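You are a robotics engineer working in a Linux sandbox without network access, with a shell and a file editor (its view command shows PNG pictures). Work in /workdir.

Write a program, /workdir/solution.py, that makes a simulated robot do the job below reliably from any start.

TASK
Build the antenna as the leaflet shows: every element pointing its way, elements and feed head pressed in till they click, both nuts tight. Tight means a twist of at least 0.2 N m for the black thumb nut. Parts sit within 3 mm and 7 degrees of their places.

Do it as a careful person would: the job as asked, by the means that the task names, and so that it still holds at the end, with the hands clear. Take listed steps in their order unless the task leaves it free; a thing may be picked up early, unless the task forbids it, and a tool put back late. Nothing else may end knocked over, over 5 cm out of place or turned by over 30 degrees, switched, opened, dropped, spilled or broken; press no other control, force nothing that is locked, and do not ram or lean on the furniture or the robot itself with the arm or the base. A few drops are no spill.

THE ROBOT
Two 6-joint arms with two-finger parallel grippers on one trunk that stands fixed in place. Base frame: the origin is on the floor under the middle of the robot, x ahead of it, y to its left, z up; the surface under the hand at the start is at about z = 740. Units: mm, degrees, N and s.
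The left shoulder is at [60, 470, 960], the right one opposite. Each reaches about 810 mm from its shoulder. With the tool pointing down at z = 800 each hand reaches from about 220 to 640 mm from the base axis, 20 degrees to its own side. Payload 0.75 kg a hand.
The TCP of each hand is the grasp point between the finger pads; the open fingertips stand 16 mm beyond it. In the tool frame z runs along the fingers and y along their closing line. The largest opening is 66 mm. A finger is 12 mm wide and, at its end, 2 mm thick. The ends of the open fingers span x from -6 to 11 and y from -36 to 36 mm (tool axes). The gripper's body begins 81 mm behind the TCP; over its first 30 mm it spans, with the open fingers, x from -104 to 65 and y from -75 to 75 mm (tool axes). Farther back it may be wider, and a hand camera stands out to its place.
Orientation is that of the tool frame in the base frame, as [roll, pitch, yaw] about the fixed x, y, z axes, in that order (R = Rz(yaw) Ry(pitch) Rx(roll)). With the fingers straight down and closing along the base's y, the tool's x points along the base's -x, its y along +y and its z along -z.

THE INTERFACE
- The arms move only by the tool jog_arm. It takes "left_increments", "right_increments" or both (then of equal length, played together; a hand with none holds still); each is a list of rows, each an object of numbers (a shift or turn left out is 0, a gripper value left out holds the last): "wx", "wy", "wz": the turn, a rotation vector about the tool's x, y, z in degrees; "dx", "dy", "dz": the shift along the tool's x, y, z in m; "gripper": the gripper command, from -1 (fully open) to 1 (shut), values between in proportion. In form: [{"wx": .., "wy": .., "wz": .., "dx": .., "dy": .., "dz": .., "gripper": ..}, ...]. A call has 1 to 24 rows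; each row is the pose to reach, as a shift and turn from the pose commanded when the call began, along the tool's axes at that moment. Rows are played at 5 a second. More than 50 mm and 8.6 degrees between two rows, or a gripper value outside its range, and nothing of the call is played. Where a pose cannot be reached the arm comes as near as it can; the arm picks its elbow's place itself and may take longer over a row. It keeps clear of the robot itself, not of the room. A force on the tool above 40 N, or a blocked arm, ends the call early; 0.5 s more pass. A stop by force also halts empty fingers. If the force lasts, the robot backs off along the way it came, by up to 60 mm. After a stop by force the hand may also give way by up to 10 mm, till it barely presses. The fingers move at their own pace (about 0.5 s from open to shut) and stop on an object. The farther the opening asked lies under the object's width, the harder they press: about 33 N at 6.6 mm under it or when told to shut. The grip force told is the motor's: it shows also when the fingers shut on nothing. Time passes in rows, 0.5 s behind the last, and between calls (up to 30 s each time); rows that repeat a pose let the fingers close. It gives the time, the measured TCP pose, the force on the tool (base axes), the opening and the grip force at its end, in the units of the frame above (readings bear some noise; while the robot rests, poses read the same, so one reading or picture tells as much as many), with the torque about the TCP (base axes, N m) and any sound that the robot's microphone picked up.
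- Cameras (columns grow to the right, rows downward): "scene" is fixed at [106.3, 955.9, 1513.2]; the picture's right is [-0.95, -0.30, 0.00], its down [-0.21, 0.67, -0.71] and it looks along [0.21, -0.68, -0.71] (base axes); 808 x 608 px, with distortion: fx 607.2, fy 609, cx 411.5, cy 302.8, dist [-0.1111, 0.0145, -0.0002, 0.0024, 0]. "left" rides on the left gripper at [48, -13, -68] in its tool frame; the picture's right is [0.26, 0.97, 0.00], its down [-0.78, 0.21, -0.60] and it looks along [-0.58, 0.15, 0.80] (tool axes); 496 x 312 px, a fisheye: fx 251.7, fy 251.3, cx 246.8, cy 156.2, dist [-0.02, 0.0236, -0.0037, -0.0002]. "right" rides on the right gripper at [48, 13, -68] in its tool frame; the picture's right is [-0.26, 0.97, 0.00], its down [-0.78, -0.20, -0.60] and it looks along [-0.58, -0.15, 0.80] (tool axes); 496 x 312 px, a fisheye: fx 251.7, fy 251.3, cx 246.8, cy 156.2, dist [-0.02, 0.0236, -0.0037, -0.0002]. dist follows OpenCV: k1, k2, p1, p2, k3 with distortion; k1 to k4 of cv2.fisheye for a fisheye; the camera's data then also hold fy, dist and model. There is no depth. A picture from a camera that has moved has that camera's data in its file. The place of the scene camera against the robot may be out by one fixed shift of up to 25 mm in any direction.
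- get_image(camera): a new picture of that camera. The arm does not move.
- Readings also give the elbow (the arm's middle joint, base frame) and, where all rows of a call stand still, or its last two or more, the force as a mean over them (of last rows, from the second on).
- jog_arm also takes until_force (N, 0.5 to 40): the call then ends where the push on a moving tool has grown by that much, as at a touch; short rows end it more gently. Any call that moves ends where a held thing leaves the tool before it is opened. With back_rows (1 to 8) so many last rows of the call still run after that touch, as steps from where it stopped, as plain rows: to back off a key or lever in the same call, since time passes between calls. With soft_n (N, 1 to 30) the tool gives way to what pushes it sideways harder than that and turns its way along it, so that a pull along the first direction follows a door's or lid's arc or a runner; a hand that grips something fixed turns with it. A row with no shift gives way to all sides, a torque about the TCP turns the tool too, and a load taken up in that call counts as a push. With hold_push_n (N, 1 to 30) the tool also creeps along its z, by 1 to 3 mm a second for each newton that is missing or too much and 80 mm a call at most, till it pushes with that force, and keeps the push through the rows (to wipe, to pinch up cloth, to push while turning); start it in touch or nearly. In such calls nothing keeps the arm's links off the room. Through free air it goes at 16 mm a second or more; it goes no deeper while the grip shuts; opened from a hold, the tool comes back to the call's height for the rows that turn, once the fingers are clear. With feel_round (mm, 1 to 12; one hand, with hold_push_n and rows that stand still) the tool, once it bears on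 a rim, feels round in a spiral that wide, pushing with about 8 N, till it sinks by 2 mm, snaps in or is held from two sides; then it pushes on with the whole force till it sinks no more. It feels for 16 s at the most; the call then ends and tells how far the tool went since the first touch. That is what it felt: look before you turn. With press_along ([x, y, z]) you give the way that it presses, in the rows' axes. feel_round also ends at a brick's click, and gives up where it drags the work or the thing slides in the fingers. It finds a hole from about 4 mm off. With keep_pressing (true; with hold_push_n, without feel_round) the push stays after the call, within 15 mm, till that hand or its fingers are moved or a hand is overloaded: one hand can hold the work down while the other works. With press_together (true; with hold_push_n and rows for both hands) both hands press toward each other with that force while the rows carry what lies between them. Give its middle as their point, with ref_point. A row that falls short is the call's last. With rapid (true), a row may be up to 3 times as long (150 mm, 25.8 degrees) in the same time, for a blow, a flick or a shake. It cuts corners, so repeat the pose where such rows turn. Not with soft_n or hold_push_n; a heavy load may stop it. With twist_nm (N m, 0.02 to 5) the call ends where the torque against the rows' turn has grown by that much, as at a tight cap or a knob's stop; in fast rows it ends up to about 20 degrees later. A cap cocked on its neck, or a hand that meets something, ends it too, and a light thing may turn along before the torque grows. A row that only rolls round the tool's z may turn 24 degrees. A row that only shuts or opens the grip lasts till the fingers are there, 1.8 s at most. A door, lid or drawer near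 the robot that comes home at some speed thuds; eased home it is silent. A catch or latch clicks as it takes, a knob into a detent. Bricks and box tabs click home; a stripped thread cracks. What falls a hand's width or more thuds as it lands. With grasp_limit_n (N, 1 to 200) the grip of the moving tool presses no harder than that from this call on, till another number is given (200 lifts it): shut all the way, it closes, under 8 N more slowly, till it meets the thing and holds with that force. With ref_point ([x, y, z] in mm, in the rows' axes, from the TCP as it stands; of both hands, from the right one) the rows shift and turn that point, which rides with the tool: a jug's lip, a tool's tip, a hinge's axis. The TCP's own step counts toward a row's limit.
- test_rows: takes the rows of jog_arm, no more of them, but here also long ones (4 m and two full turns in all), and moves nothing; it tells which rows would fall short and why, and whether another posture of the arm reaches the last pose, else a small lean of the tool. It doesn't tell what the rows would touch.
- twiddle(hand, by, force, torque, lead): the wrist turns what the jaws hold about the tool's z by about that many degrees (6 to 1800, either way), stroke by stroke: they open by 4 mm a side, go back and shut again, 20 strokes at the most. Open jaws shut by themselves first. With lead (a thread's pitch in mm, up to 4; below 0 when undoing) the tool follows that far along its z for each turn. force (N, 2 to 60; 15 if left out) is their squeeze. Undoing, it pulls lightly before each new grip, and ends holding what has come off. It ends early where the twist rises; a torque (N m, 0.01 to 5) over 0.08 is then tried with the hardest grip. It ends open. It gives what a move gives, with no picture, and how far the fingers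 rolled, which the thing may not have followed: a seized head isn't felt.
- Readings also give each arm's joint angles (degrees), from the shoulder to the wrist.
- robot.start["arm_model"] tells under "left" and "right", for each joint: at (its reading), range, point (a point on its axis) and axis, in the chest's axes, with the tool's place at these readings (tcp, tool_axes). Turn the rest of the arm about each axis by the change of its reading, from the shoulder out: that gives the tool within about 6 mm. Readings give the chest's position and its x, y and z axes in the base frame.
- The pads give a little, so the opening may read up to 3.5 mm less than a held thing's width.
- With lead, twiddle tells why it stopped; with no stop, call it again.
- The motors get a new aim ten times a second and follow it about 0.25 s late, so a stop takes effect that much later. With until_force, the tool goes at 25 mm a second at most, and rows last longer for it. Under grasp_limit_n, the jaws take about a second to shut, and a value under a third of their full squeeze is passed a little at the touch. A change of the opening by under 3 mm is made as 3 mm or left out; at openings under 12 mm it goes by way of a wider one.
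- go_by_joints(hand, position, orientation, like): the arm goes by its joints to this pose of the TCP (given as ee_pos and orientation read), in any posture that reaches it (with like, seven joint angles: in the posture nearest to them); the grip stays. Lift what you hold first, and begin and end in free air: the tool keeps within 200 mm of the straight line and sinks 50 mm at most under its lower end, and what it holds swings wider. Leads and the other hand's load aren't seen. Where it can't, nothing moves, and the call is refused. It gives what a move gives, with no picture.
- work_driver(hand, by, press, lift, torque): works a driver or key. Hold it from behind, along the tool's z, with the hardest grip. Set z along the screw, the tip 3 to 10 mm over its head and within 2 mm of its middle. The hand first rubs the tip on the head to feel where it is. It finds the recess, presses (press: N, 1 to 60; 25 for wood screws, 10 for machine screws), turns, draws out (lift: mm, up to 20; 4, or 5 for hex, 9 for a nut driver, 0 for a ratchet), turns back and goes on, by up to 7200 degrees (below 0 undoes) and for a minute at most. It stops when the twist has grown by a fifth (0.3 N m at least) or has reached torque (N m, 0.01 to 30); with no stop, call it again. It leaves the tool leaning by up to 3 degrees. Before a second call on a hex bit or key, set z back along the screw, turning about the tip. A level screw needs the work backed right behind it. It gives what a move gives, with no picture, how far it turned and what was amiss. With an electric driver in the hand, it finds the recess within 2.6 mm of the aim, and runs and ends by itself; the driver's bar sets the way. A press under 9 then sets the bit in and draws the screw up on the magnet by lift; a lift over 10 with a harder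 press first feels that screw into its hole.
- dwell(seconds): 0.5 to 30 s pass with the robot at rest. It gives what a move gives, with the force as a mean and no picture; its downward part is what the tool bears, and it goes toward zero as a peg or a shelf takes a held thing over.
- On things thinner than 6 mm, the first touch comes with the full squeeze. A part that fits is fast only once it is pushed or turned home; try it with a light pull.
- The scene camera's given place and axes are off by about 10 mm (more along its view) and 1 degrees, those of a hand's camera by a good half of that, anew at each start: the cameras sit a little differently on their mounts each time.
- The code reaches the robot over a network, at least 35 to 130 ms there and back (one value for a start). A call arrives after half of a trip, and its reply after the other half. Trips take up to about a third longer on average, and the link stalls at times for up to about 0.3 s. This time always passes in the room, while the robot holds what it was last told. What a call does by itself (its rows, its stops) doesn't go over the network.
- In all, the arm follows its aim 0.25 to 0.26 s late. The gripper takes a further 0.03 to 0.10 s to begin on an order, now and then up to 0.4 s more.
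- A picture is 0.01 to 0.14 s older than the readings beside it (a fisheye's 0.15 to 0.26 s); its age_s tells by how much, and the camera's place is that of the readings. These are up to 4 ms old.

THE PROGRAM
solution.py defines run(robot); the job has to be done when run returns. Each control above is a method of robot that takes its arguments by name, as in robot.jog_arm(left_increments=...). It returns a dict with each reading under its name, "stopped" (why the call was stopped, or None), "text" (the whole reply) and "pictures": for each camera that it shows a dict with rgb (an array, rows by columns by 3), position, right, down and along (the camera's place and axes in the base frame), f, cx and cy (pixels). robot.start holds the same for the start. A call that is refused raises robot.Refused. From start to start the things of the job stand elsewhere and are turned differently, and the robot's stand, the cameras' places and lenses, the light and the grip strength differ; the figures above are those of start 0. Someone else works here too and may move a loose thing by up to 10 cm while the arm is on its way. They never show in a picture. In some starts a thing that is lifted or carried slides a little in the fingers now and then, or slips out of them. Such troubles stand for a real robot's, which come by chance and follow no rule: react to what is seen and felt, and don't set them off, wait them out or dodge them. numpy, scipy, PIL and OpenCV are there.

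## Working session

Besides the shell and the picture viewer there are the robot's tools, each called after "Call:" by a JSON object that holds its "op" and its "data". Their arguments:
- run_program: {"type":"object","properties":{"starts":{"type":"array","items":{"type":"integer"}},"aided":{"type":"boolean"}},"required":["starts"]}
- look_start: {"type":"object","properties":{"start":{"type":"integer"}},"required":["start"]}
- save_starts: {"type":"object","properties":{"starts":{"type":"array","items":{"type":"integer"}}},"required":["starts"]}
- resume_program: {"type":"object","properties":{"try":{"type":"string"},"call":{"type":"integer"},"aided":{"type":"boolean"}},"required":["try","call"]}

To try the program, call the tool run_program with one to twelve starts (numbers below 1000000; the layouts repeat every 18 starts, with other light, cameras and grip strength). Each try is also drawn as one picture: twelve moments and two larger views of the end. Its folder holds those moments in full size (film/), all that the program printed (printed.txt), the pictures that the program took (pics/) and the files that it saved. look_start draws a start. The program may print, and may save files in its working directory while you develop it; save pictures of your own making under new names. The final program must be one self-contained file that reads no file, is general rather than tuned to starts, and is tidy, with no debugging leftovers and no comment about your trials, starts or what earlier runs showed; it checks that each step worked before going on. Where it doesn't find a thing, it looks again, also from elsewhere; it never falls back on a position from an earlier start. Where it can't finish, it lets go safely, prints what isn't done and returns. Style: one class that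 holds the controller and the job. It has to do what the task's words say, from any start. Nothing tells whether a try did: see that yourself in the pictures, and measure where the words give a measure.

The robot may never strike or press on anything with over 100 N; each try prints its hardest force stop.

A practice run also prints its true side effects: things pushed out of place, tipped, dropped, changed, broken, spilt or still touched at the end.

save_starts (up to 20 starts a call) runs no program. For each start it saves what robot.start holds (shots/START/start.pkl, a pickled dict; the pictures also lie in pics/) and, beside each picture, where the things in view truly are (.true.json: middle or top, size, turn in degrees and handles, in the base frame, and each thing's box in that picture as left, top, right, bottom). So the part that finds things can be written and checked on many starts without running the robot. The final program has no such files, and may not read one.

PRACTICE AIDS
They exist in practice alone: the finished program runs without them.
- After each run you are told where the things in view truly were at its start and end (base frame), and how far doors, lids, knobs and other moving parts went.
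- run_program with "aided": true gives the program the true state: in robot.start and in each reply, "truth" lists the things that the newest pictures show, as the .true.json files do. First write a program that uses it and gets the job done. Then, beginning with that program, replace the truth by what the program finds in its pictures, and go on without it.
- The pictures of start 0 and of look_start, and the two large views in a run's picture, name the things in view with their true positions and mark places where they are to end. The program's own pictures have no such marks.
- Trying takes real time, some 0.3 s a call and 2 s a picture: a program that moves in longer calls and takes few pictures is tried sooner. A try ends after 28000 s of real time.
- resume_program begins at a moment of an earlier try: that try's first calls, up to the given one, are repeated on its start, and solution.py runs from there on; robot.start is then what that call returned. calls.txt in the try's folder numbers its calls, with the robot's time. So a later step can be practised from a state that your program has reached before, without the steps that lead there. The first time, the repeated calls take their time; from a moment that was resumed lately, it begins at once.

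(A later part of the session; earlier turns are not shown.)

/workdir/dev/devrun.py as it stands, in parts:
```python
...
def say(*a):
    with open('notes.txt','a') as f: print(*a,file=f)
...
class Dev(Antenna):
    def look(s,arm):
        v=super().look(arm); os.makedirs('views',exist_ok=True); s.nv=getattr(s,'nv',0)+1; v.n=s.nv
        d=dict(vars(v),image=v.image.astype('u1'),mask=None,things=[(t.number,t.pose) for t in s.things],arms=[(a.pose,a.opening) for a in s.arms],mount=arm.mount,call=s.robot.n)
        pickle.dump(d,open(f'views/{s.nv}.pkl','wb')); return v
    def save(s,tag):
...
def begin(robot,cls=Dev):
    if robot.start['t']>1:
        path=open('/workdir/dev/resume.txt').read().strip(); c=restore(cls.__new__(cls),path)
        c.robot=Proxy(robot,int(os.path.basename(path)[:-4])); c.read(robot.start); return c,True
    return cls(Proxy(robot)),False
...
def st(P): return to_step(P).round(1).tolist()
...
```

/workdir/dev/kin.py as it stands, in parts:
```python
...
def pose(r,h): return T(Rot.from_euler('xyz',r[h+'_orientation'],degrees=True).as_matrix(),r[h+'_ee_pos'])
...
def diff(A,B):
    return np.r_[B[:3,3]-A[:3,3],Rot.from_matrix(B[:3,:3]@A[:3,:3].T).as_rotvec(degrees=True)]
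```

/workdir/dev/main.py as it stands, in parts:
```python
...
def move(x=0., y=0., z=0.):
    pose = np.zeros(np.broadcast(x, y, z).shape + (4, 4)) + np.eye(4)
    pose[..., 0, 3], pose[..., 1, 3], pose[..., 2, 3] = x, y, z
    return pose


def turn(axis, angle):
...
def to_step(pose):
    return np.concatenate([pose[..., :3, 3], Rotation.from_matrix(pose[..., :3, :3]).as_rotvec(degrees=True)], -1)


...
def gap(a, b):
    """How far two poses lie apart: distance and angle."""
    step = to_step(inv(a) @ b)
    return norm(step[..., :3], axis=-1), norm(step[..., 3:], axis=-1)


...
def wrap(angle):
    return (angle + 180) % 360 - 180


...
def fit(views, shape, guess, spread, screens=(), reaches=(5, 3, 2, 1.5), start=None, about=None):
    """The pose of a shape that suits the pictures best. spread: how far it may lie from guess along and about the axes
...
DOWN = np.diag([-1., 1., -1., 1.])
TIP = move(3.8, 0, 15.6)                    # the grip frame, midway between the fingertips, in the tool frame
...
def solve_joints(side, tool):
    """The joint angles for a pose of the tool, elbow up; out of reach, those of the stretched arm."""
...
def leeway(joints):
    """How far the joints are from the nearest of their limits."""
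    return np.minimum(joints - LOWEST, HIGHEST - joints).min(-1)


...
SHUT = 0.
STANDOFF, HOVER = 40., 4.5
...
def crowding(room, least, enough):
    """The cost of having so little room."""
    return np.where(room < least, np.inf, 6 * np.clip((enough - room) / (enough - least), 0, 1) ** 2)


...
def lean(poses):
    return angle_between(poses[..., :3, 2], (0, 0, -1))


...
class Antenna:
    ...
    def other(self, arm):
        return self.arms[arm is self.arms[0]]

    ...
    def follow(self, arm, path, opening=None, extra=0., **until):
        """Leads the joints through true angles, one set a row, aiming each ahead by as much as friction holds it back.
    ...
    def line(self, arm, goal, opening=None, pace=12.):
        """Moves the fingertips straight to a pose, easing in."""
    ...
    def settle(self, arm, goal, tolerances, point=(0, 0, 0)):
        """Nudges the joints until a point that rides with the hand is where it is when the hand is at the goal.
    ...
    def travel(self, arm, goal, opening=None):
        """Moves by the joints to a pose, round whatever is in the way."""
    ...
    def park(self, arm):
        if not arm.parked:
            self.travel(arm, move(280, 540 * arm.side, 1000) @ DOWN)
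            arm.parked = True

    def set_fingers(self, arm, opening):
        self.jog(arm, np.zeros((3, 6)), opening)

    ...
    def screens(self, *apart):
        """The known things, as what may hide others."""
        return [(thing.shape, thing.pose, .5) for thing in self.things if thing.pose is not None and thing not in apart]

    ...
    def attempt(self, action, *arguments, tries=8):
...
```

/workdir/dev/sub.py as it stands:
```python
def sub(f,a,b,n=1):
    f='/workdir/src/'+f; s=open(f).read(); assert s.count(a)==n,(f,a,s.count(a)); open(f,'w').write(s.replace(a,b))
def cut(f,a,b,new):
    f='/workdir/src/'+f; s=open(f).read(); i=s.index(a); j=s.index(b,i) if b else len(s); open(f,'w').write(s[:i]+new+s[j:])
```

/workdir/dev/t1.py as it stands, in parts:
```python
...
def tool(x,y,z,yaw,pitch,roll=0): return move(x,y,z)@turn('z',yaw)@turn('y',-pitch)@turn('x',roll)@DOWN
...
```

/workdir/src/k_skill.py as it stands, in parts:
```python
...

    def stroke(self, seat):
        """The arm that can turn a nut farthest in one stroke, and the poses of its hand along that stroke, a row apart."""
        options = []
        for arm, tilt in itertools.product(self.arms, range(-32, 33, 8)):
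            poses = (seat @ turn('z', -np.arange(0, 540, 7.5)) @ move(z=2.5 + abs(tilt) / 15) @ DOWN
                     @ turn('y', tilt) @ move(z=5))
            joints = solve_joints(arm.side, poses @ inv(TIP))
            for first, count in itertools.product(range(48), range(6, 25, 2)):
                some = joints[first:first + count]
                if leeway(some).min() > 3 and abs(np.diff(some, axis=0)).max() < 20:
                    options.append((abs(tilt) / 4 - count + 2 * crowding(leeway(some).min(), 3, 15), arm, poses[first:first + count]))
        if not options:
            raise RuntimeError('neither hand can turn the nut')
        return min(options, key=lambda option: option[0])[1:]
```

View /workdir/v/a.png

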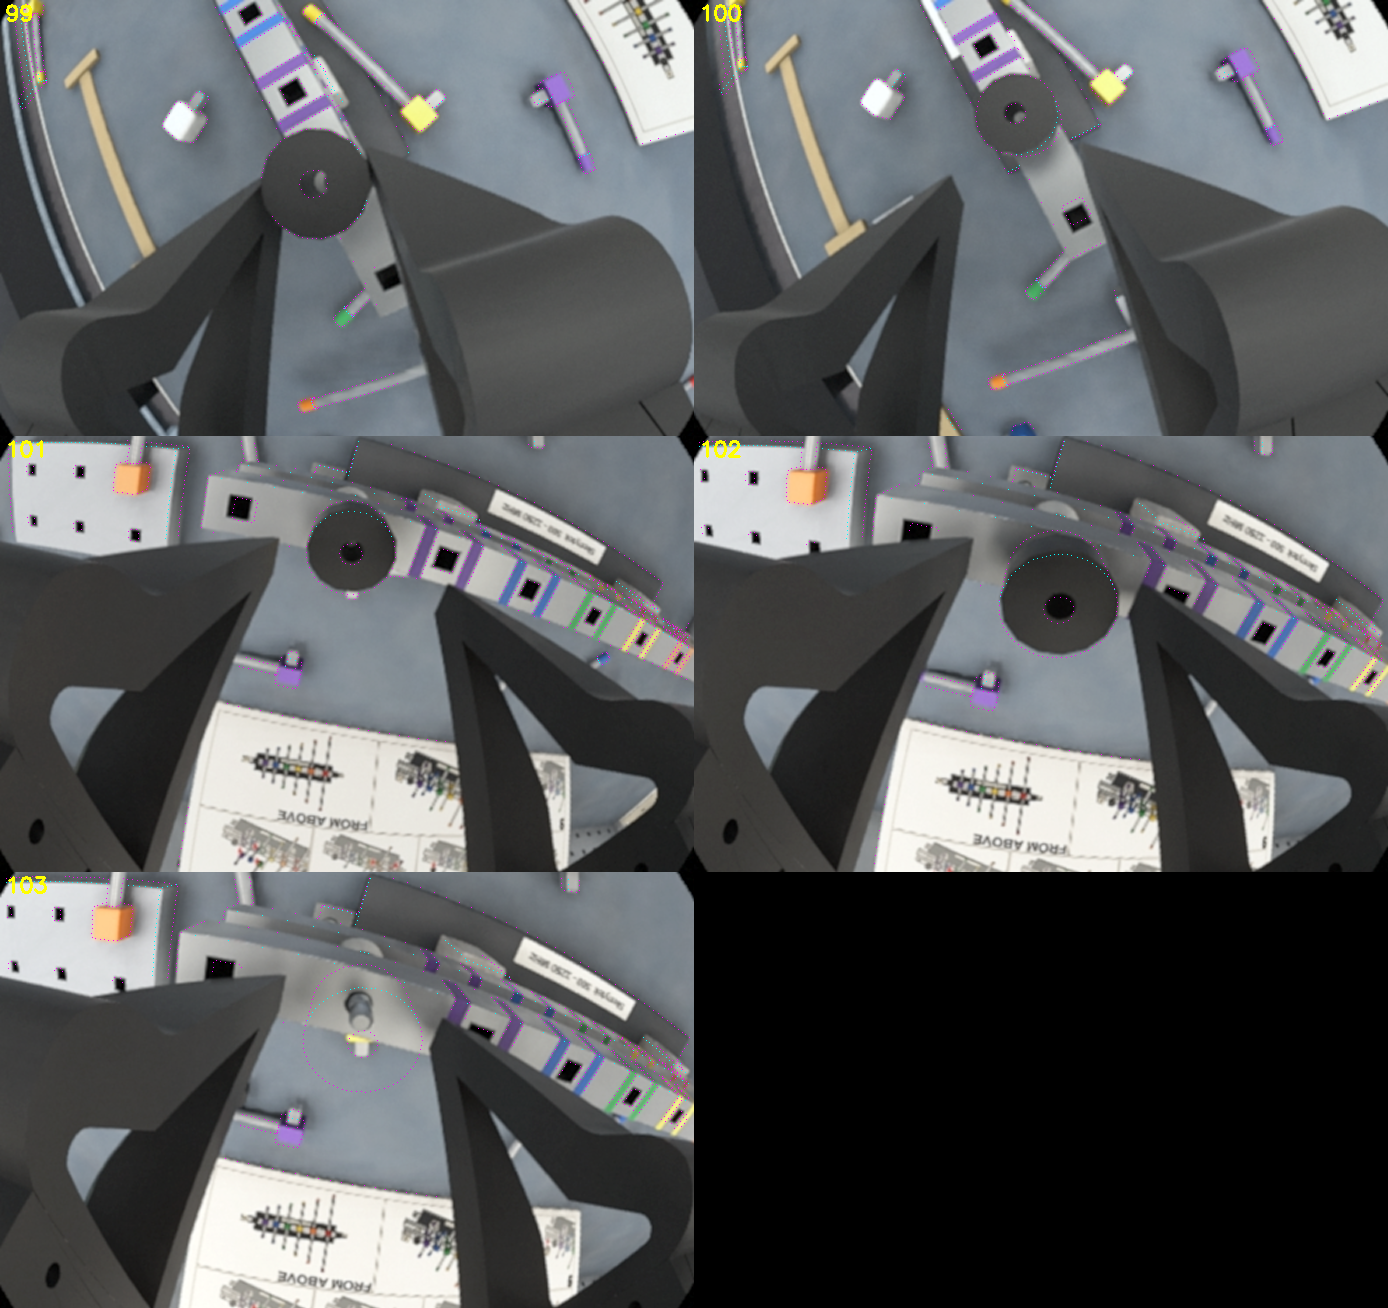

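```bash
cd /workdir/dev; cat > t5.py <<'E'
from devrun import *
def nut(c):
    r=c.robot.get_image(camera='scene'); return [(x['centre'],x['yaw'],x['tilt']) for x in r.get('truth',[]) if 'nut' in x['name']]
def stroke(s,seat,tilts):
    options = []
    for arm, tilt in itertools.product(s.arms, tilts):
        poses = (seat @ turn('z', -np.arange(0, 540, 7.5)) @ move(z=3 + abs(tilt) / 15) @ DOWN @ turn('y', tilt) @ move(TIP[0,3]*(tilt==0),0,5))
        joints = solve_joints(arm.side, poses @ inv(TIP))
        for first, count in itertools.product(range(48), range(7, 24, 2)):
            some = joints[first:first + count]
            if leeway(some).min() > 3 and abs(np.diff(some, axis=0)).max() < 20:
                options.append((abs(tilt) / 4 - count + 2 * crowding(leeway(some).min(), 3, 15), arm, poses[first:first + count]))
    return min(options, key=lambda option: option[0])[1:]
def tighten(s,step,tilts):
    thing,seat=step.thing,step.base.pose@step.place
    arm,poses=stroke(s,seat,tilts); path=solve_joints(arm.side,poses@inv(TIP)); say('stroke',arm.name,len(poses),lean(poses[0]).round(),path[0].round(),path[-1].round())
    s.park(s.other(arm)); s.travel(arm,poses[0]@move(z=-STANDOFF),46); v=s.look(arm)
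    s.line(arm,poses[0]); M=lambda: s.reply[arm.name+'_moment'][2]
    for k in range(20):
        e=(arm.pose-poses[0])[:3,3].round(1); n=s.robot.n
        s.settle(arm,poses[0],[1.2,1.2,2,2,2,5]); n=s.robot.n-n
        if k%4==0: v=s.look(arm); r=fit([v],thing.shape,thing.pose,[1,1,2,1,1,1],s.screens(thing),(4,2,1.5)); thing.pose=r.pose
        s.set_fingers(arm,SHUT); w=arm.opening; f=s.reply[arm.name+'_finger_force']; P0=arm.pose
        if w<20: say('lost'); return
        st_=s.follow(arm,path[1:]-path[0]+arm.joints,twist_nm=.2,hold_push_n=3,press_along=(-arm.tool[2,:3]).tolist())
        turned=wrap(to_step(P0@inv(arm.pose))[5]); i=gap(poses,arm.pose)[1].argmin()
        say(k,e,n,'h',st(inv(seat)@thing.pose)[2],'w',w,arm.opening,f,'turned %.0f'%turned,st_,M(),s.reply[arm.name+'_contact_force'],'off',(arm.pose-poses[i])[:3,3].round(1),nut(s) if st_ else '')
        s.set_fingers(arm,46)
        s.follow(arm,path[i::-1])
        if st_: break
    for sense,N in ((1,14),(-1,8),(1,14)):
        s.settle(arm,poses[0],[1.2,1.2,2,2,2,5]); s.set_fingers(arm,SHUT); P0=arm.pose; q=arm.joints; rec=[M()]; ang=[]
        for k in range(N):
            s.follow(arm,(arm.joints+sense*(path[1]-path[0])*(2+k*0)/7.5)[None]); rec.append(M()); ang.append(round(wrap(to_step(P0@inv(arm.pose))[5]),1))
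        say('probe',sense,rec,ang,arm.opening,nut(s)); s.set_fingers(arm,46); s.follow(arm,path[:1])
    s.line(arm,arm.pose@move(z=-STANDOFF))
def run(robot):
    c,resumed=begin(robot)
    try:
        for i,step in enumerate(c.steps[6:11]):
            if not step.done: c.attempt(c.mount,step,tries=3); c.save(f'step {i} {step.paint} {step.kind}')
            if step.kind=='nut': tighten(c,step,[0] if i==3 else [24,-24])
        for a in c.arms: c.park(a)
    except Exception: say(traceback.format_exc())
E
echo /workdir/runs/026_start0/ck/337.pkl > resume.txt
```

```text
(no output)
```

Call:
{"op": "resume_program", "data": {"try": "026_start0", "call": 337, "aided": true}}

```text
start 0: the program ran to its end; ended at 968 s after 183 calls; force stops 2, the hardest at 57 N; side effects: none; picture: runs/027_start0/film.png
truly, at the start (base frame, mm): upper boom middle [268.0, 174.0, 758.0], turned -90.0 degrees; red antenna element middle [568.0, 428.0, 747.0], turned 74.0 degrees; red antenna element middle [595.0, -278.0, 747.0], turned -4.0 degrees; orange antenna element middle [579.0, 236.0, 747.0], turned 180.0 degrees; orange antenna element middle [404.0, -77.0, 761.0], turned 89.0 degrees; yellow antenna element middle [206.0, 367.0, 747.0], turned -98.0 degrees; yellow antenna element middle [494.0, 118.0, 752.0], turned -75.0 degrees; green antenna element middle [369.0, 593.0, 747.0], turned -87.0 degrees; green antenna element middle [431.0, -7.0, 747.0], turned -158.0 degrees; blue antenna element middle [543.0, 315.0, 747.0], turned 141.0 degrees; blue antenna element middle [315.0, -173.0, 747.0], turned -91.0 degrees; purple antenna element middle [248.0, 598.0, 748.0], turned -170.0 degrees; purple antenna element middle [589.0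, 21.0, 748.0], turned -87.0 degrees; brass spacer middle [258.0, 646.0, 750.0], turned -179.0 degrees; white spacer middle [352.0, 327.0, 750.0], turned 5.0 degrees; black thumb nut middle [260.0, -161.0, 756.0], turned 130.0 degrees
truly, at the end (base frame, mm): upper boom middle [268.0, 174.0, 758.0], turned -90.0 degrees; red antenna element middle [568.0, 428.0, 747.0], turned 74.0 degrees; red antenna element middle [595.0, -278.0, 747.0], turned -4.0 degrees; orange antenna element middle [579.0, 236.0, 747.0], turned 180.0 degrees; orange antenna element middle [404.0, -77.0, 761.0], turned 89.0 degrees; yellow antenna element middle [206.0, 367.0, 747.0], turned -98.0 degrees; yellow antenna element middle [494.0, 118.0, 752.0], turned -75.0 degrees; green antenna element middle [369.0, 593.0, 747.0], turned -87.0 degrees; green antenna element middle [431.0, -7.0, 747.0], turned -158.0 degrees; blue antenna element middle [543.0, 315.0, 747.0], turned 141.0 degrees; blue antenna element middle [315.0, -173.0, 747.0], turned -91.0 degrees; purple antenna element middle [247.0, 598.0, 748.0], turned -170.0 degrees; purple antenna element middle [589.0, 21.0, 748.0], turned -87.0 degrees; brass spacer middle [450.0, 364.0, 820.0], turned 64.0 degrees; white spacer middle [408.0, 37.0, 750.0], turned 158.0 degrees; black thumb nut middle [255.0, -172.0, 756.0], turned 128.0 degrees
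```

```bash
cd /workdir; cat runs/027*/notes.txt | grep -v "trace\|route \|confirm True\| site \| grip \|hold_p=3 *$" | cut -c1-300
```

```text
stroke left 23 0.0 [-15.  18. 104.   0.  59. -16.] [-15.  18. 104.   0.  59. 149.]
   #338 jog_arm stops so far: 1, the hardest at 52 N
   #341 jog_arm stops so far: 1, the hardest at 52 N
   #344 jog_arm stops so far: 1, the hardest at 52 N
lost
   #345 jog_arm stops so far: 2, the hardest at 57 N | stopped in row 3 (left hand): the force on the tool passed its limit at 57 N (the readings are from after the stop)
!! the left arm was stopped: stopped in row 3 (left hand): the force on the tool passed its limit at 57 N (the readings are from after the stop); the commanded pose is now the measured one
   #346 jog_arm stops so far: 2, the hardest at 57 N
   #347 jog_arm stops so far: 2, the hardest at 57 N
   #348 jog_arm stops so far: 2, the hardest at 57 N
   #351 jog_arm stops so far: 2, the hardest at 57 N
   #354 jog_arm stops so far: 2, the hardest at 57 N
   #355 jog_arm stops so far: 2, the hardest at 57 N
   #356 jog_arm stops so far: 2, the hardest at 57 N
   #357 jog_arm stops so far: 2, the hardest at 57 N
   #358 jog_arm stops so far: 2, the hardest at 57 N
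   #359 jog_arm stops so far: 2, the hardest at 57 N
   #360 jog_arm stops so far: 2, the hardest at 57 N
   #361 jog_arm stops so far: 2, the hardest at 57 N
   #362 jog_arm stops so far: 2, the hardest at 57 N
   #363 jog_arm stops so far: 2, the hardest at 57 N
  v84 load True [-0.2, 0.0, 0.0, -0.0, -0.1, 0.0] sc 0.71/68 n1
   #366 jog_arm stops so far: 2, the hardest at 57 N
  v85 load True [-0.1, -0.0, 0.1, 0.2, 0.1, 0.0] sc 0.69/68 n1
   #369 jog_arm stops so far: 2, the hardest at 57 N
   #370 jog_arm stops so far: 2, the hardest at 57 N
   #371 jog_arm stops so far: 2, the hardest at 57 N
   #372 jog_arm stops so far: 2, the hardest at 57 N
   #373 jog_arm hold_p=9 feel_r=3 the right went: [-1.8, -2.1, -6.5] | stops so far: 2, the hardest at 57 N | stopped in row 5 (right hand): sank
   press [0.2, 0.3, 22.4, -0.3, 0.1, 120.2] -> [-0.7, -0.3, 7.2, 0.2, -0.8, 119.8] False 24.8
   #374 jog_arm stops so far: 2, the hardest at 57 N
   #375 jog_arm stops so far: 2, the hardest at 57 N
  v86 inspect [-0.9, 0.7, 0.3, 0.3, -0.0, 0.0] sc 0.63/60
== ck 378 step 4 black nut t=662 real=300 cpu=5 view=86
stroke left 23 24.0 [-55.  52.  46.  24.  84. -96.] [-39.  50.  49. -24.  81.  93.]
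   #379 jog_arm stops so far: 2, the hardest at 57 N
   #380 jog_arm stops so far: 2, the hardest at 57 N
   #381 jog_arm stops so far: 2, the hardest at 57 N
   #382 jog_arm stops so far: 2, the hardest at 57 N
   #385 jog_arm stops so far: 2, the hardest at 57 N
   #386 jog_arm stops so far: 2, the hardest at 57 N
   #387 jog_arm stops so far: 2, the hardest at 57 N
   #390 jog_arm stops so far: 2, the hardest at 57 N
   #391 jog_arm twist_=0.2 hold_p=3 stops so far: 2, the hardest at 57 N
0 [ 0.7 -0.6 -2.6] 2 h 5.8 w 24.8 24.6 33.0 turned 165 False 0.09 [-14.2, 10.2, 6.4] off [-1.3 -1.2 -0.8] 
   #392 jog_arm stops so far: 2, the hardest at 57 N
   #393 jog_arm stops so far: 2, the hardest at 57 N
   #394 jog_arm stops so far: 2, the hardest at 57 N
   #395 jog_arm twist_=0.2 hold_p=3 stops so far: 2, the hardest at 57 N
1 [-0.9 -0.6  0.2] 0 h 5.8 w 23.9 23.9 33.5 turned 165 False 0.09 [-13.2, 12.6, 4.1] off [ 0.2  0.6 -0.4] 
   #396 jog_arm stops so far: 2, the hardest at 57 N
   #397 jog_arm stops so far: 2, the hardest at 57 N
   #398 jog_arm stops so far: 2, the hardest at 57 N
   #399 jog_arm stops so far: 2, the hardest at 57 N
   #400 jog_arm twist_=0.2 hold_p=3 stops so far: 2, the hardest at 57 N
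2 [-1.4 -0.8 -1.7] 1 h 5.8 w 24.8 24.8 33.2 turned 166 False 0.04 [-8.9, 9.3, 5.9] off [-0.3  0.6 -1.4] 
   #401 jog_arm stops so far: 2, the hardest at 57 N
   #402 jog_arm stops so far: 2, the hardest at 57 N
   #403 jog_arm stops so far: 2, the hardest at 57 N
   #404 jog_arm stops so far: 2, the hardest at 57 N
   #405 jog_arm stops so far: 2, the hardest at 57 N
   #406 jog_arm twist_=0.2 hold_p=3 stops so far: 2, the hardest at 57 N
3 [-1.1 -2.1  0.2] 2 h 5.8 w 24.4 23.9 33.1 turned 165 False 0.11 [-14.5, 11.1, 4.2] off [-1.3 -1.1 -2.5] 
   #407 jog_arm stops so far: 2, the hardest at 57 N
   #408 jog_arm stops so far: 2, the hardest at 57 N
   #411 jog_arm stops so far: 2, the hardest at 57 N
   #412 jog_arm twist_=0.2 hold_p=3 stops so far: 2, the hardest at 57 N
4 [ 0.1 -0.1  0.2] 0 h 4.1 w 24.6 24.6 32.8 turned 166 False 0.11 [-12.6, 10.1, 4.2] off [-0.7 -0.1 -0.1] 
   #413 jog_arm stops so far: 2, the hardest at 57 N
   #414 jog_arm stops so far: 2, the hardest at 57 N
   #415 jog_arm stops so far: 2, the hardest at 57 N
   #416 jog_arm twist_=0.2 hold_p=3 stops so far: 2, the hardest at 57 N
5 [-0.2 -0.9 -0.3] 0 h 4.1 w 24.6 24.5 33.2 turned 165 False 0.08 [-13.0, 10.3, 3.9] off [-0.1  0.5 -0.7] 
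   #417 jog_arm stops so far: 2, the hardest at 57 N
   #418 jog_arm stops so far: 2, the hardest at 57 N
   #419 jog_arm stops so far: 2, the hardest at 57 N
   #420 jog_arm twist_=0.2 hold_p=3 stops so far: 2, the hardest at 57 N
6 [-0.7 -0.4  1. ] 0 h 4.1 w 24.2 24.1 32.9 turned 165 False 0.04 [-11.9, 12.3, 3.9] off [0.4 0.9 0.1] 
   #421 jog_arm stops so far: 2, the hardest at 57 N
   #422 jog_arm stops so far: 2, the hardest at 57 N
   #423 jog_arm stops so far: 2, the hardest at 57 N
   #424 jog_arm stops so far: 2, the hardest at 57 N
   #425 jog_arm stops so far: 2, the hardest at 57 N
   #426 jog_arm stops so far: 2, the hardest at 57 N
   #427 jog_arm stops so far: 2, the hardest at 57 N
   #428 jog_arm stops so far: 2, the hardest at 57 N
   #429 jog_arm twist_=0.2 hold_p=3 stops so far: 2, the hardest at 57 N
   #430 jog_arm twist_=0.2 hold_p=3 stops so far: 2, the hardest at 57 N
7 [-2.6 -0.6 -3.1] 4 h 4.1 w 24.8 24.8 33.1 turned 167 False 0.07 [-13.5, 9.7, 5.0] off [-0.8 -0.5 -0.3] 
   #431 jog_arm stops so far: 2, the hardest at 57 N
   #432 jog_arm stops so far: 2, the hardest at 57 N
   #435 jog_arm stops so far: 2, the hardest at 57 N
   #436 jog_arm twist_=0.2 hold_p=3 stops so far: 2, the hardest at 57 N
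8 [-0.2  0.  -1.1] 0 h 2.0 w 23.9 23.9 32.6 turned 165 False 0.09 [-12.5, 10.4, 5.2] off [-0.3  0.3 -1.7] 
   #437 jog_arm stops so far: 2, the hardest at 57 N
   #438 jog_arm stops so far: 2, the hardest at 57 N
   #439 jog_arm stops so far: 2, the hardest at 57 N
   #440 jog_arm twist_=0.2 hold_p=3 stops so far: 2, the hardest at 57 N
9 [-0.6 -0.8  0.6] 0 h 2.0 w 24.6 24.6 32.9 turned 165 False 0.07 [-12.5, 11.2, 4.3] off [-0.1  0.6 -0.7] 
   #441 jog_arm stops so far: 2, the hardest at 57 N
   #442 jog_arm stops so far: 2, the hardest at 57 N
   #443 jog_arm stops so far: 2, the hardest at 57 N
   #444 jog_arm twist_=0.2 hold_p=3 stops so far: 2, the hardest at 57 N
   #445 jog_arm twist_=0.2 hold_p=3 stops so far: 2, the hardest at 57 N
10 [-0.  -1.1 -1.6] 0 h 2.0 w 24.4 23.9 32.7 turned 167 False 0.08 [-15.5, 13.3, 3.7] off [-0.1  0.4 -2.3] 
   #446 jog_arm stops so far: 2, the hardest at 57 N
   #447 jog_arm stops so far: 2, the hardest at 57 N
   #448 jog_arm stops so far: 2, the hardest at 57 N
   #449 jog_arm stops so far: 2, the hardest at 57 N
   #450 jog_arm stops so far: 2, the hardest at 57 N
   #451 jog_arm twist_=0.2 hold_p=3 stops so far: 2, the hardest at 57 N
   #452 jog_arm twist_=0.2 hold_p=3 stops so far: 2, the hardest at 57 N
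11 [ 0.1 -2.1 -0.4] 2 h 2.0 w 24.5 24.4 33.0 turned 166 False 0.07 [-11.4, 9.3, 3.3] off [-1.1 -0.8 -0.5] 
   #453 jog_arm stops so far: 2, the hardest at 57 N
   #454 jog_arm stops so far: 2, the hardest at 57 N
   #457 jog_arm stops so far: 2, the hardest at 57 N
   #458 jog_arm twist_=0.2 hold_p=3 stops so far: 2, the hardest at 57 N
12 [ 0.   0.1 -0.1] 0 h 0.4 w 24.8 24.8 33.0 turned 165 False 0.13 [-11.3, 8.9, 5.4] off [-0.5  0.1 -0.6] 
   #459 jog_arm stops so far: 2, the hardest at 57 N
   #460 jog_arm stops so far: 2, the hardest at 57 N
   #461 jog_arm stops so far: 2, the hardest at 57 N
   #462 jog_arm twist_=0.2 hold_p=3 stops so far: 2, the hardest at 57 N | stopped in row 4 (left hand): the torque grew by the amount asked
13 [-0.8 -0.6 -0.1] 0 h 0.4 w 23.9 23.9 32.6 turned 16 True -0.3 [-3.2, 7.7, -5.8] off [-1.4 -0.2 -0.3] [([255.0, -172.0, 756.0], 128.0, 0)]
   #464 jog_arm stops so far: 2, the hardest at 57 N
   #465 jog_arm stops so far: 2, the hardest at 57 N
   #466 jog_arm stops so far: 2, the hardest at 57 N
   #467 jog_arm stops so far: 2, the hardest at 57 N
   #468 jog_arm stops so far: 2, the hardest at 57 N
   #469 jog_arm stops so far: 2, the hardest at 57 N
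   #470 jog_arm stops so far: 2, the hardest at 57 N
   #471 jog_arm stops so far: 2, the hardest at 57 N
   #472 jog_arm stops so far: 2, the hardest at 57 N
   #473 jog_arm stops so far: 2, the hardest at 57 N
   #474 jog_arm stops so far: 2, the hardest at 57 N
   #475 jog_arm stops so far: 2, the hardest at 57 N
   #476 jog_arm stops so far: 2, the hardest at 57 N
   #477 jog_arm stops so far: 2, the hardest at 57 N
   #478 jog_arm stops so far: 2, the hardest at 57 N
   #479 jog_arm stops so far: 2, the hardest at 57 N
   #480 jog_arm stops so far: 2, the hardest at 57 N
   #481 jog_arm stops so far: 2, the hardest at 57 N
probe 1 [-0.17, 0.33, 0.37, 0.43, 0.4, 0.32, 0.27, 0.28, 0.25, 0.19, 0.34, 0.37, 0.4, 0.37, 0.39] [np.float64(1.3), np.float64(3.1), np.float64(5.3), np.float64(7.1), np.float64(9.6), np.float64(11.6), np.float64(14.1), np.float64(15.8), np.float64(18.0), np.float64(19.5), np.float64(21.9), np.float
   #483 jog_arm stops so far: 2, the hardest at 57 N
   #484 jog_arm stops so far: 2, the hardest at 57 N
   #485 jog_arm stops so far: 2, the hardest at 57 N
   #486 jog_arm stops so far: 2, the hardest at 57 N
   #487 jog_arm stops so far: 2, the hardest at 57 N
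   #488 jog_arm stops so far: 2, the hardest at 57 N
   #489 jog_arm stops so far: 2, the hardest at 57 N
   #490 jog_arm stops so far: 2, the hardest at 57 N
   #491 jog_arm stops so far: 2, the hardest at 57 N
   #492 jog_arm stops so far: 2, the hardest at 57 N
   #493 jog_arm stops so far: 2, the hardest at 57 N
   #494 jog_arm stops so far: 2, the hardest at 57 N
   #495 jog_arm stops so far: 2, the hardest at 57 N
probe -1 [-0.03, -0.23, -0.19, -0.39, -0.44, -0.44, -0.45, -0.38, -0.42] [np.float64(-1.1), np.float64(-3.6), np.float64(-5.1), np.float64(-6.5), np.float64(-8.3), np.float64(-10.4), np.float64(-12.0), np.float64(-14.1)] 23.9 [([255.0, -172.0, 756.0], 128.0, 0)]
   #497 jog_arm stops so far: 2, the hardest at 57 N
   #498 jog_arm stops so far: 2, the hardest at 57 N
   #499 jog_arm stops so far: 2, the hardest at 57 N
   #500 jog_arm stops so far: 2, the hardest at 57 N
   #501 jog_arm stops so far: 2, the hardest at 57 N
   #502 jog_arm stops so far: 2, the hardest at 57 N
   #503 jog_arm stops so far: 2, the hardest at 57 N
   #504 jog_arm stops so far: 2, the hardest at 57 N
   #505 jog_arm stops so far: 2, the hardest at 57 N
   #506 jog_arm stops so far: 2, the hardest at 57 N
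   #507 jog_arm stops so far: 2, the hardest at 57 N
   #508 jog_arm stops so far: 2, the hardest at 57 N
   #509 jog_arm stops so far: 2, the hardest at 57 N
   #510 jog_arm stops so far: 2, the hardest at 57 N
   #511 jog_arm stops so far: 2, the hardest at 57 N
   #512 jog_arm stops so far: 2, the hardest at 57 N
   #513 jog_arm stops so far: 2, the hardest at 57 N
   #514 jog_arm stops so far: 2, the hardest at 57 N
probe 1 [0.02, 0.38, 0.32, 0.35, 0.37, 0.43, 0.39, 0.31, 0.33, 0.33, 0.2, 0.2, 0.12, 0.31, 0.37] [np.float64(1.0), np.float64(2.7), np.float64(4.6), np.float64(6.7), np.float64(8.8), np.float64(10.6), np.float64(13.1), np.float64(15.2), np.float64(17.3), np.float64(19.5), np.float64(21.6), np.float6
   #516 jog_arm stops so far: 2, the hardest at 57 N
   #517 jog_arm stops so far: 2, the hardest at 57 N
   #518 jog_arm stops so far: 2, the hardest at 57 N
   #519 jog_arm stops so far: 2, the hardest at 57 N
   #520 jog_arm stops so far: 2, the hardest at 57 N
```

```bash
cd /workdir/dev; python3 - <<'E'
from sub import *
cut('k_skill.py','    def stroke(',None,'''    def stroke(self, seat):
        """The arm that can turn a nut farthest in one stroke, and the poses of its hand along that stroke, a row apart.
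        Upright, the hand turns about the wrist's axis; where that is out of reach, it leans and swings round the nut."""
        options = []
        for arm, tilt in itertools.product(self.arms, range(-32, 33, 8)):
            poses = (seat @ turn('z', -np.arange(0, 540, 7.5)) @ move(z=3 + abs(tilt) / 15) @ DOWN
                     @ turn('y', tilt) @ move(0 if tilt else TIP[0, 3], 0, 5))
            joints = solve_joints(arm.side, poses @ inv(TIP))
            for first, count in itertools.product(range(48), range(7, 24, 2)):
                some = joints[first:first + count]
                if leeway(some).min() > 3 and abs(np.diff(some, axis=0)).max() < 20:
                    cost = abs(tilt) / 4 - count + 2 * crowding(leeway(some).min(), 3, 15)
                    options.append((cost, arm, poses[first:first + count]))
        if not options:
            raise RuntimeError('neither hand can turn the nut')
        return min(options, key=lambda option: option[0])[1:]

    def wring(self, arm, path):
        """Turns a seated nut on in small steps. Tells whether it stands a twist well above the one asked for."""
        for _ in range(5):
            self.follow(arm, (arm.joints + (path[1] - path[0]) / 3)[None])
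            twist = self.reply[arm.name + '_moment'][2]
            if twist > 2 * TIGHT:
                break
            yield twist
        yield twist

    def tighten(self, step):
        """Screws a nut down stroke by stroke, bearing lightly on it, until it is tight."""
        nut, seat = step.thing, step.base.pose @ step.place
        arm, poses = self.stroke(seat)
        path, wide, seated = solve_joints(arm.side, poses @ inv(TIP)), NUT_WIDTH + 20, False
        self.park(self.other(arm))
        self.travel(arm, poses[0] @ move(z=-STANDOFF), wide)
        self.line(arm, poses[0])
        for _ in range(int(THREAD * 60 / len(poses)) + 6):
            self.settle(arm, poses[0], [1.2, 1.2, 2, 2, 2, 5])
            self.set_fingers(arm, SHUT)
            if arm.opening < NUT_WIDTH - 5:
                self.set_fingers(arm, wide)
                break
            tight = seated and max(self.wring(arm, path)) > TIGHT + .08
            if not seated:
                seated = self.follow(arm, path[1:] - path[0] + arm.joints, twist_nm=.15, hold_push_n=3,
                                     press_along=(-arm.tool[2, :3]).tolist())
            else:
                seated = tight
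            self.set_fingers(arm, wide)
            if tight:
                break
            self.follow(arm, path[gap(poses, arm.pose)[1].argmin()::-1])
        self.line(arm, arm.pose @ move(z=-STANDOFF))
''')
E
sed -n 1,60p off.py; cat p1.py; cat ../src/f_find.py | head -5; ls ../cache ../runs | head -80
```

```text
from devrun import *
import glob
def rdir(run): return glob.glob(f'/workdir/runs/{run}*')[0]
def load(run,n=None):
    d=rdir(run); n=n or max(int(os.path.basename(p)[:-4]) for p in glob.glob(d+'/ck/*.pkl'))
    return restore(Antenna.__new__(Antenna),f'{d}/ck/{n}.pkl')
def mk(c,d,repose=False):
    v=Record(**d); v.image=v.image.astype('f4'); v.mask=np.full(v.image.shape[:2],1e9,'f4'); P=v.pose; c.pose_view(v)
    if not repose: v.pose=P
    return v
def view(c,run,n,repose=False): return mk(c,pickle.load(open(f'{rdir(run)}/views/{n}.pkl','rb')),repose)
def sviews(c,run): return [mk(c,d) for d in pickle.load(open(rdir(run)+'/survey.pkl','rb'))]
def at(c,v):
    for n,P in v.things:
        if n<len(c.things): c.things[n].pose=P
def over(c,v,s=2,things=None):
    im=canvas(v,s)
    for t in things or c.things:
        if t.pose is not None and t.kind!='shoulders': draw(im,v,t.shape,t.pose,c.screens(t),pitch=3)
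    return im
from off import *
def goal_of(t,upper=False):
    i=COLOURS.index(t.paint); return move(0,-SOCKETS[i],8.3+40*upper)@turn('z',180*((i+upper)%2))
def gs(g): 
    P=g['pose']; return 'w%.0f p%s z%s y%s'%(g['width'],P[:3,3].round().astype(int).tolist(),P[:3,2].round(1).tolist(),P[:3,1].round(1).tolist())
if __name__=='__main__':
  c=load('013'); c.things[11].pose=to_pose([324.9,-141,745.9,0,0,0])@turn('z',-90.3)@turn('y',4.4)@turn('x',-90)
  n=[0]; m=c.meeting
  def mm(*a): n[0]+=1; return m(*a)
  c.meeting=mm
  for t in c.things:
    if t.loose: t.pose=c.bedded(t,t.pose)
  for t in c.things:
    if t.loose:
        G=goal_of(t) if t.kind=='element' else move(0,0,40) if t.kind=='upper boom' else move(0,-349,51) if t.kind=='feed head' else move(0,-312*(t.paint=='white'),10 if t.kind=='spacer' else 48.6)
        t0=time.time(); n[0]=0; r=c.route(t,c.boom.pose@G@t.same)
        print(nm(t),t.pose[:2,3].round(),'%.1fs n%d cost %.1f'%(time.time()-t0,n[0],r.cost),*[a.name[0]+' '+gs(g) for a,g in r.holds or []])

# ---------------------------------------------------------------- pictures: finding things

BRIGHTNESS = {'metal': 1.15, 'white': 1.4, 'bright white': 2.1}

../cache:
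cal0.pkl
cal1.pkl
cal10.pkl
cal11.pkl
cal12.pkl
cal13.pkl
cal14.pkl
cal15.pkl
cal16.pkl
cal17.pkl
cal2.pkl
cal3.pkl
cal4.pkl
cal5.pkl
cal6.pkl
cal7.pkl
cal8.pkl
cal9.pkl
found0.pkl
found1.pkl
found10.pkl
found11.pkl
found12.pkl
found13.pkl
found14.pkl
found15.pkl
found16.pkl
found17.pkl
found2.pkl
found3.pkl
found4.pkl
found5.pkl
found6.pkl
found7.pkl
found8.pkl
found9.pkl

../runs:
002_start0
003_start0
003_start1
004_start0
004_start7
005_start0
005_start1
005_start4
005_start9
006_start0
006_start1
006_start9
007_start0
007_start1
007_start2
007_start3
007_start4
007_start5
007_start6
007_start7
007_start8
008_start10
008_start11
008_start12
008_start13
008_start14
008_start15
008_start16
008_start17
008_start9
009_start0
009_start5
010_start0
011_start0
012_start5
013_start0
014_start0
015_start0
016_start0
017_start0
018_start0
```

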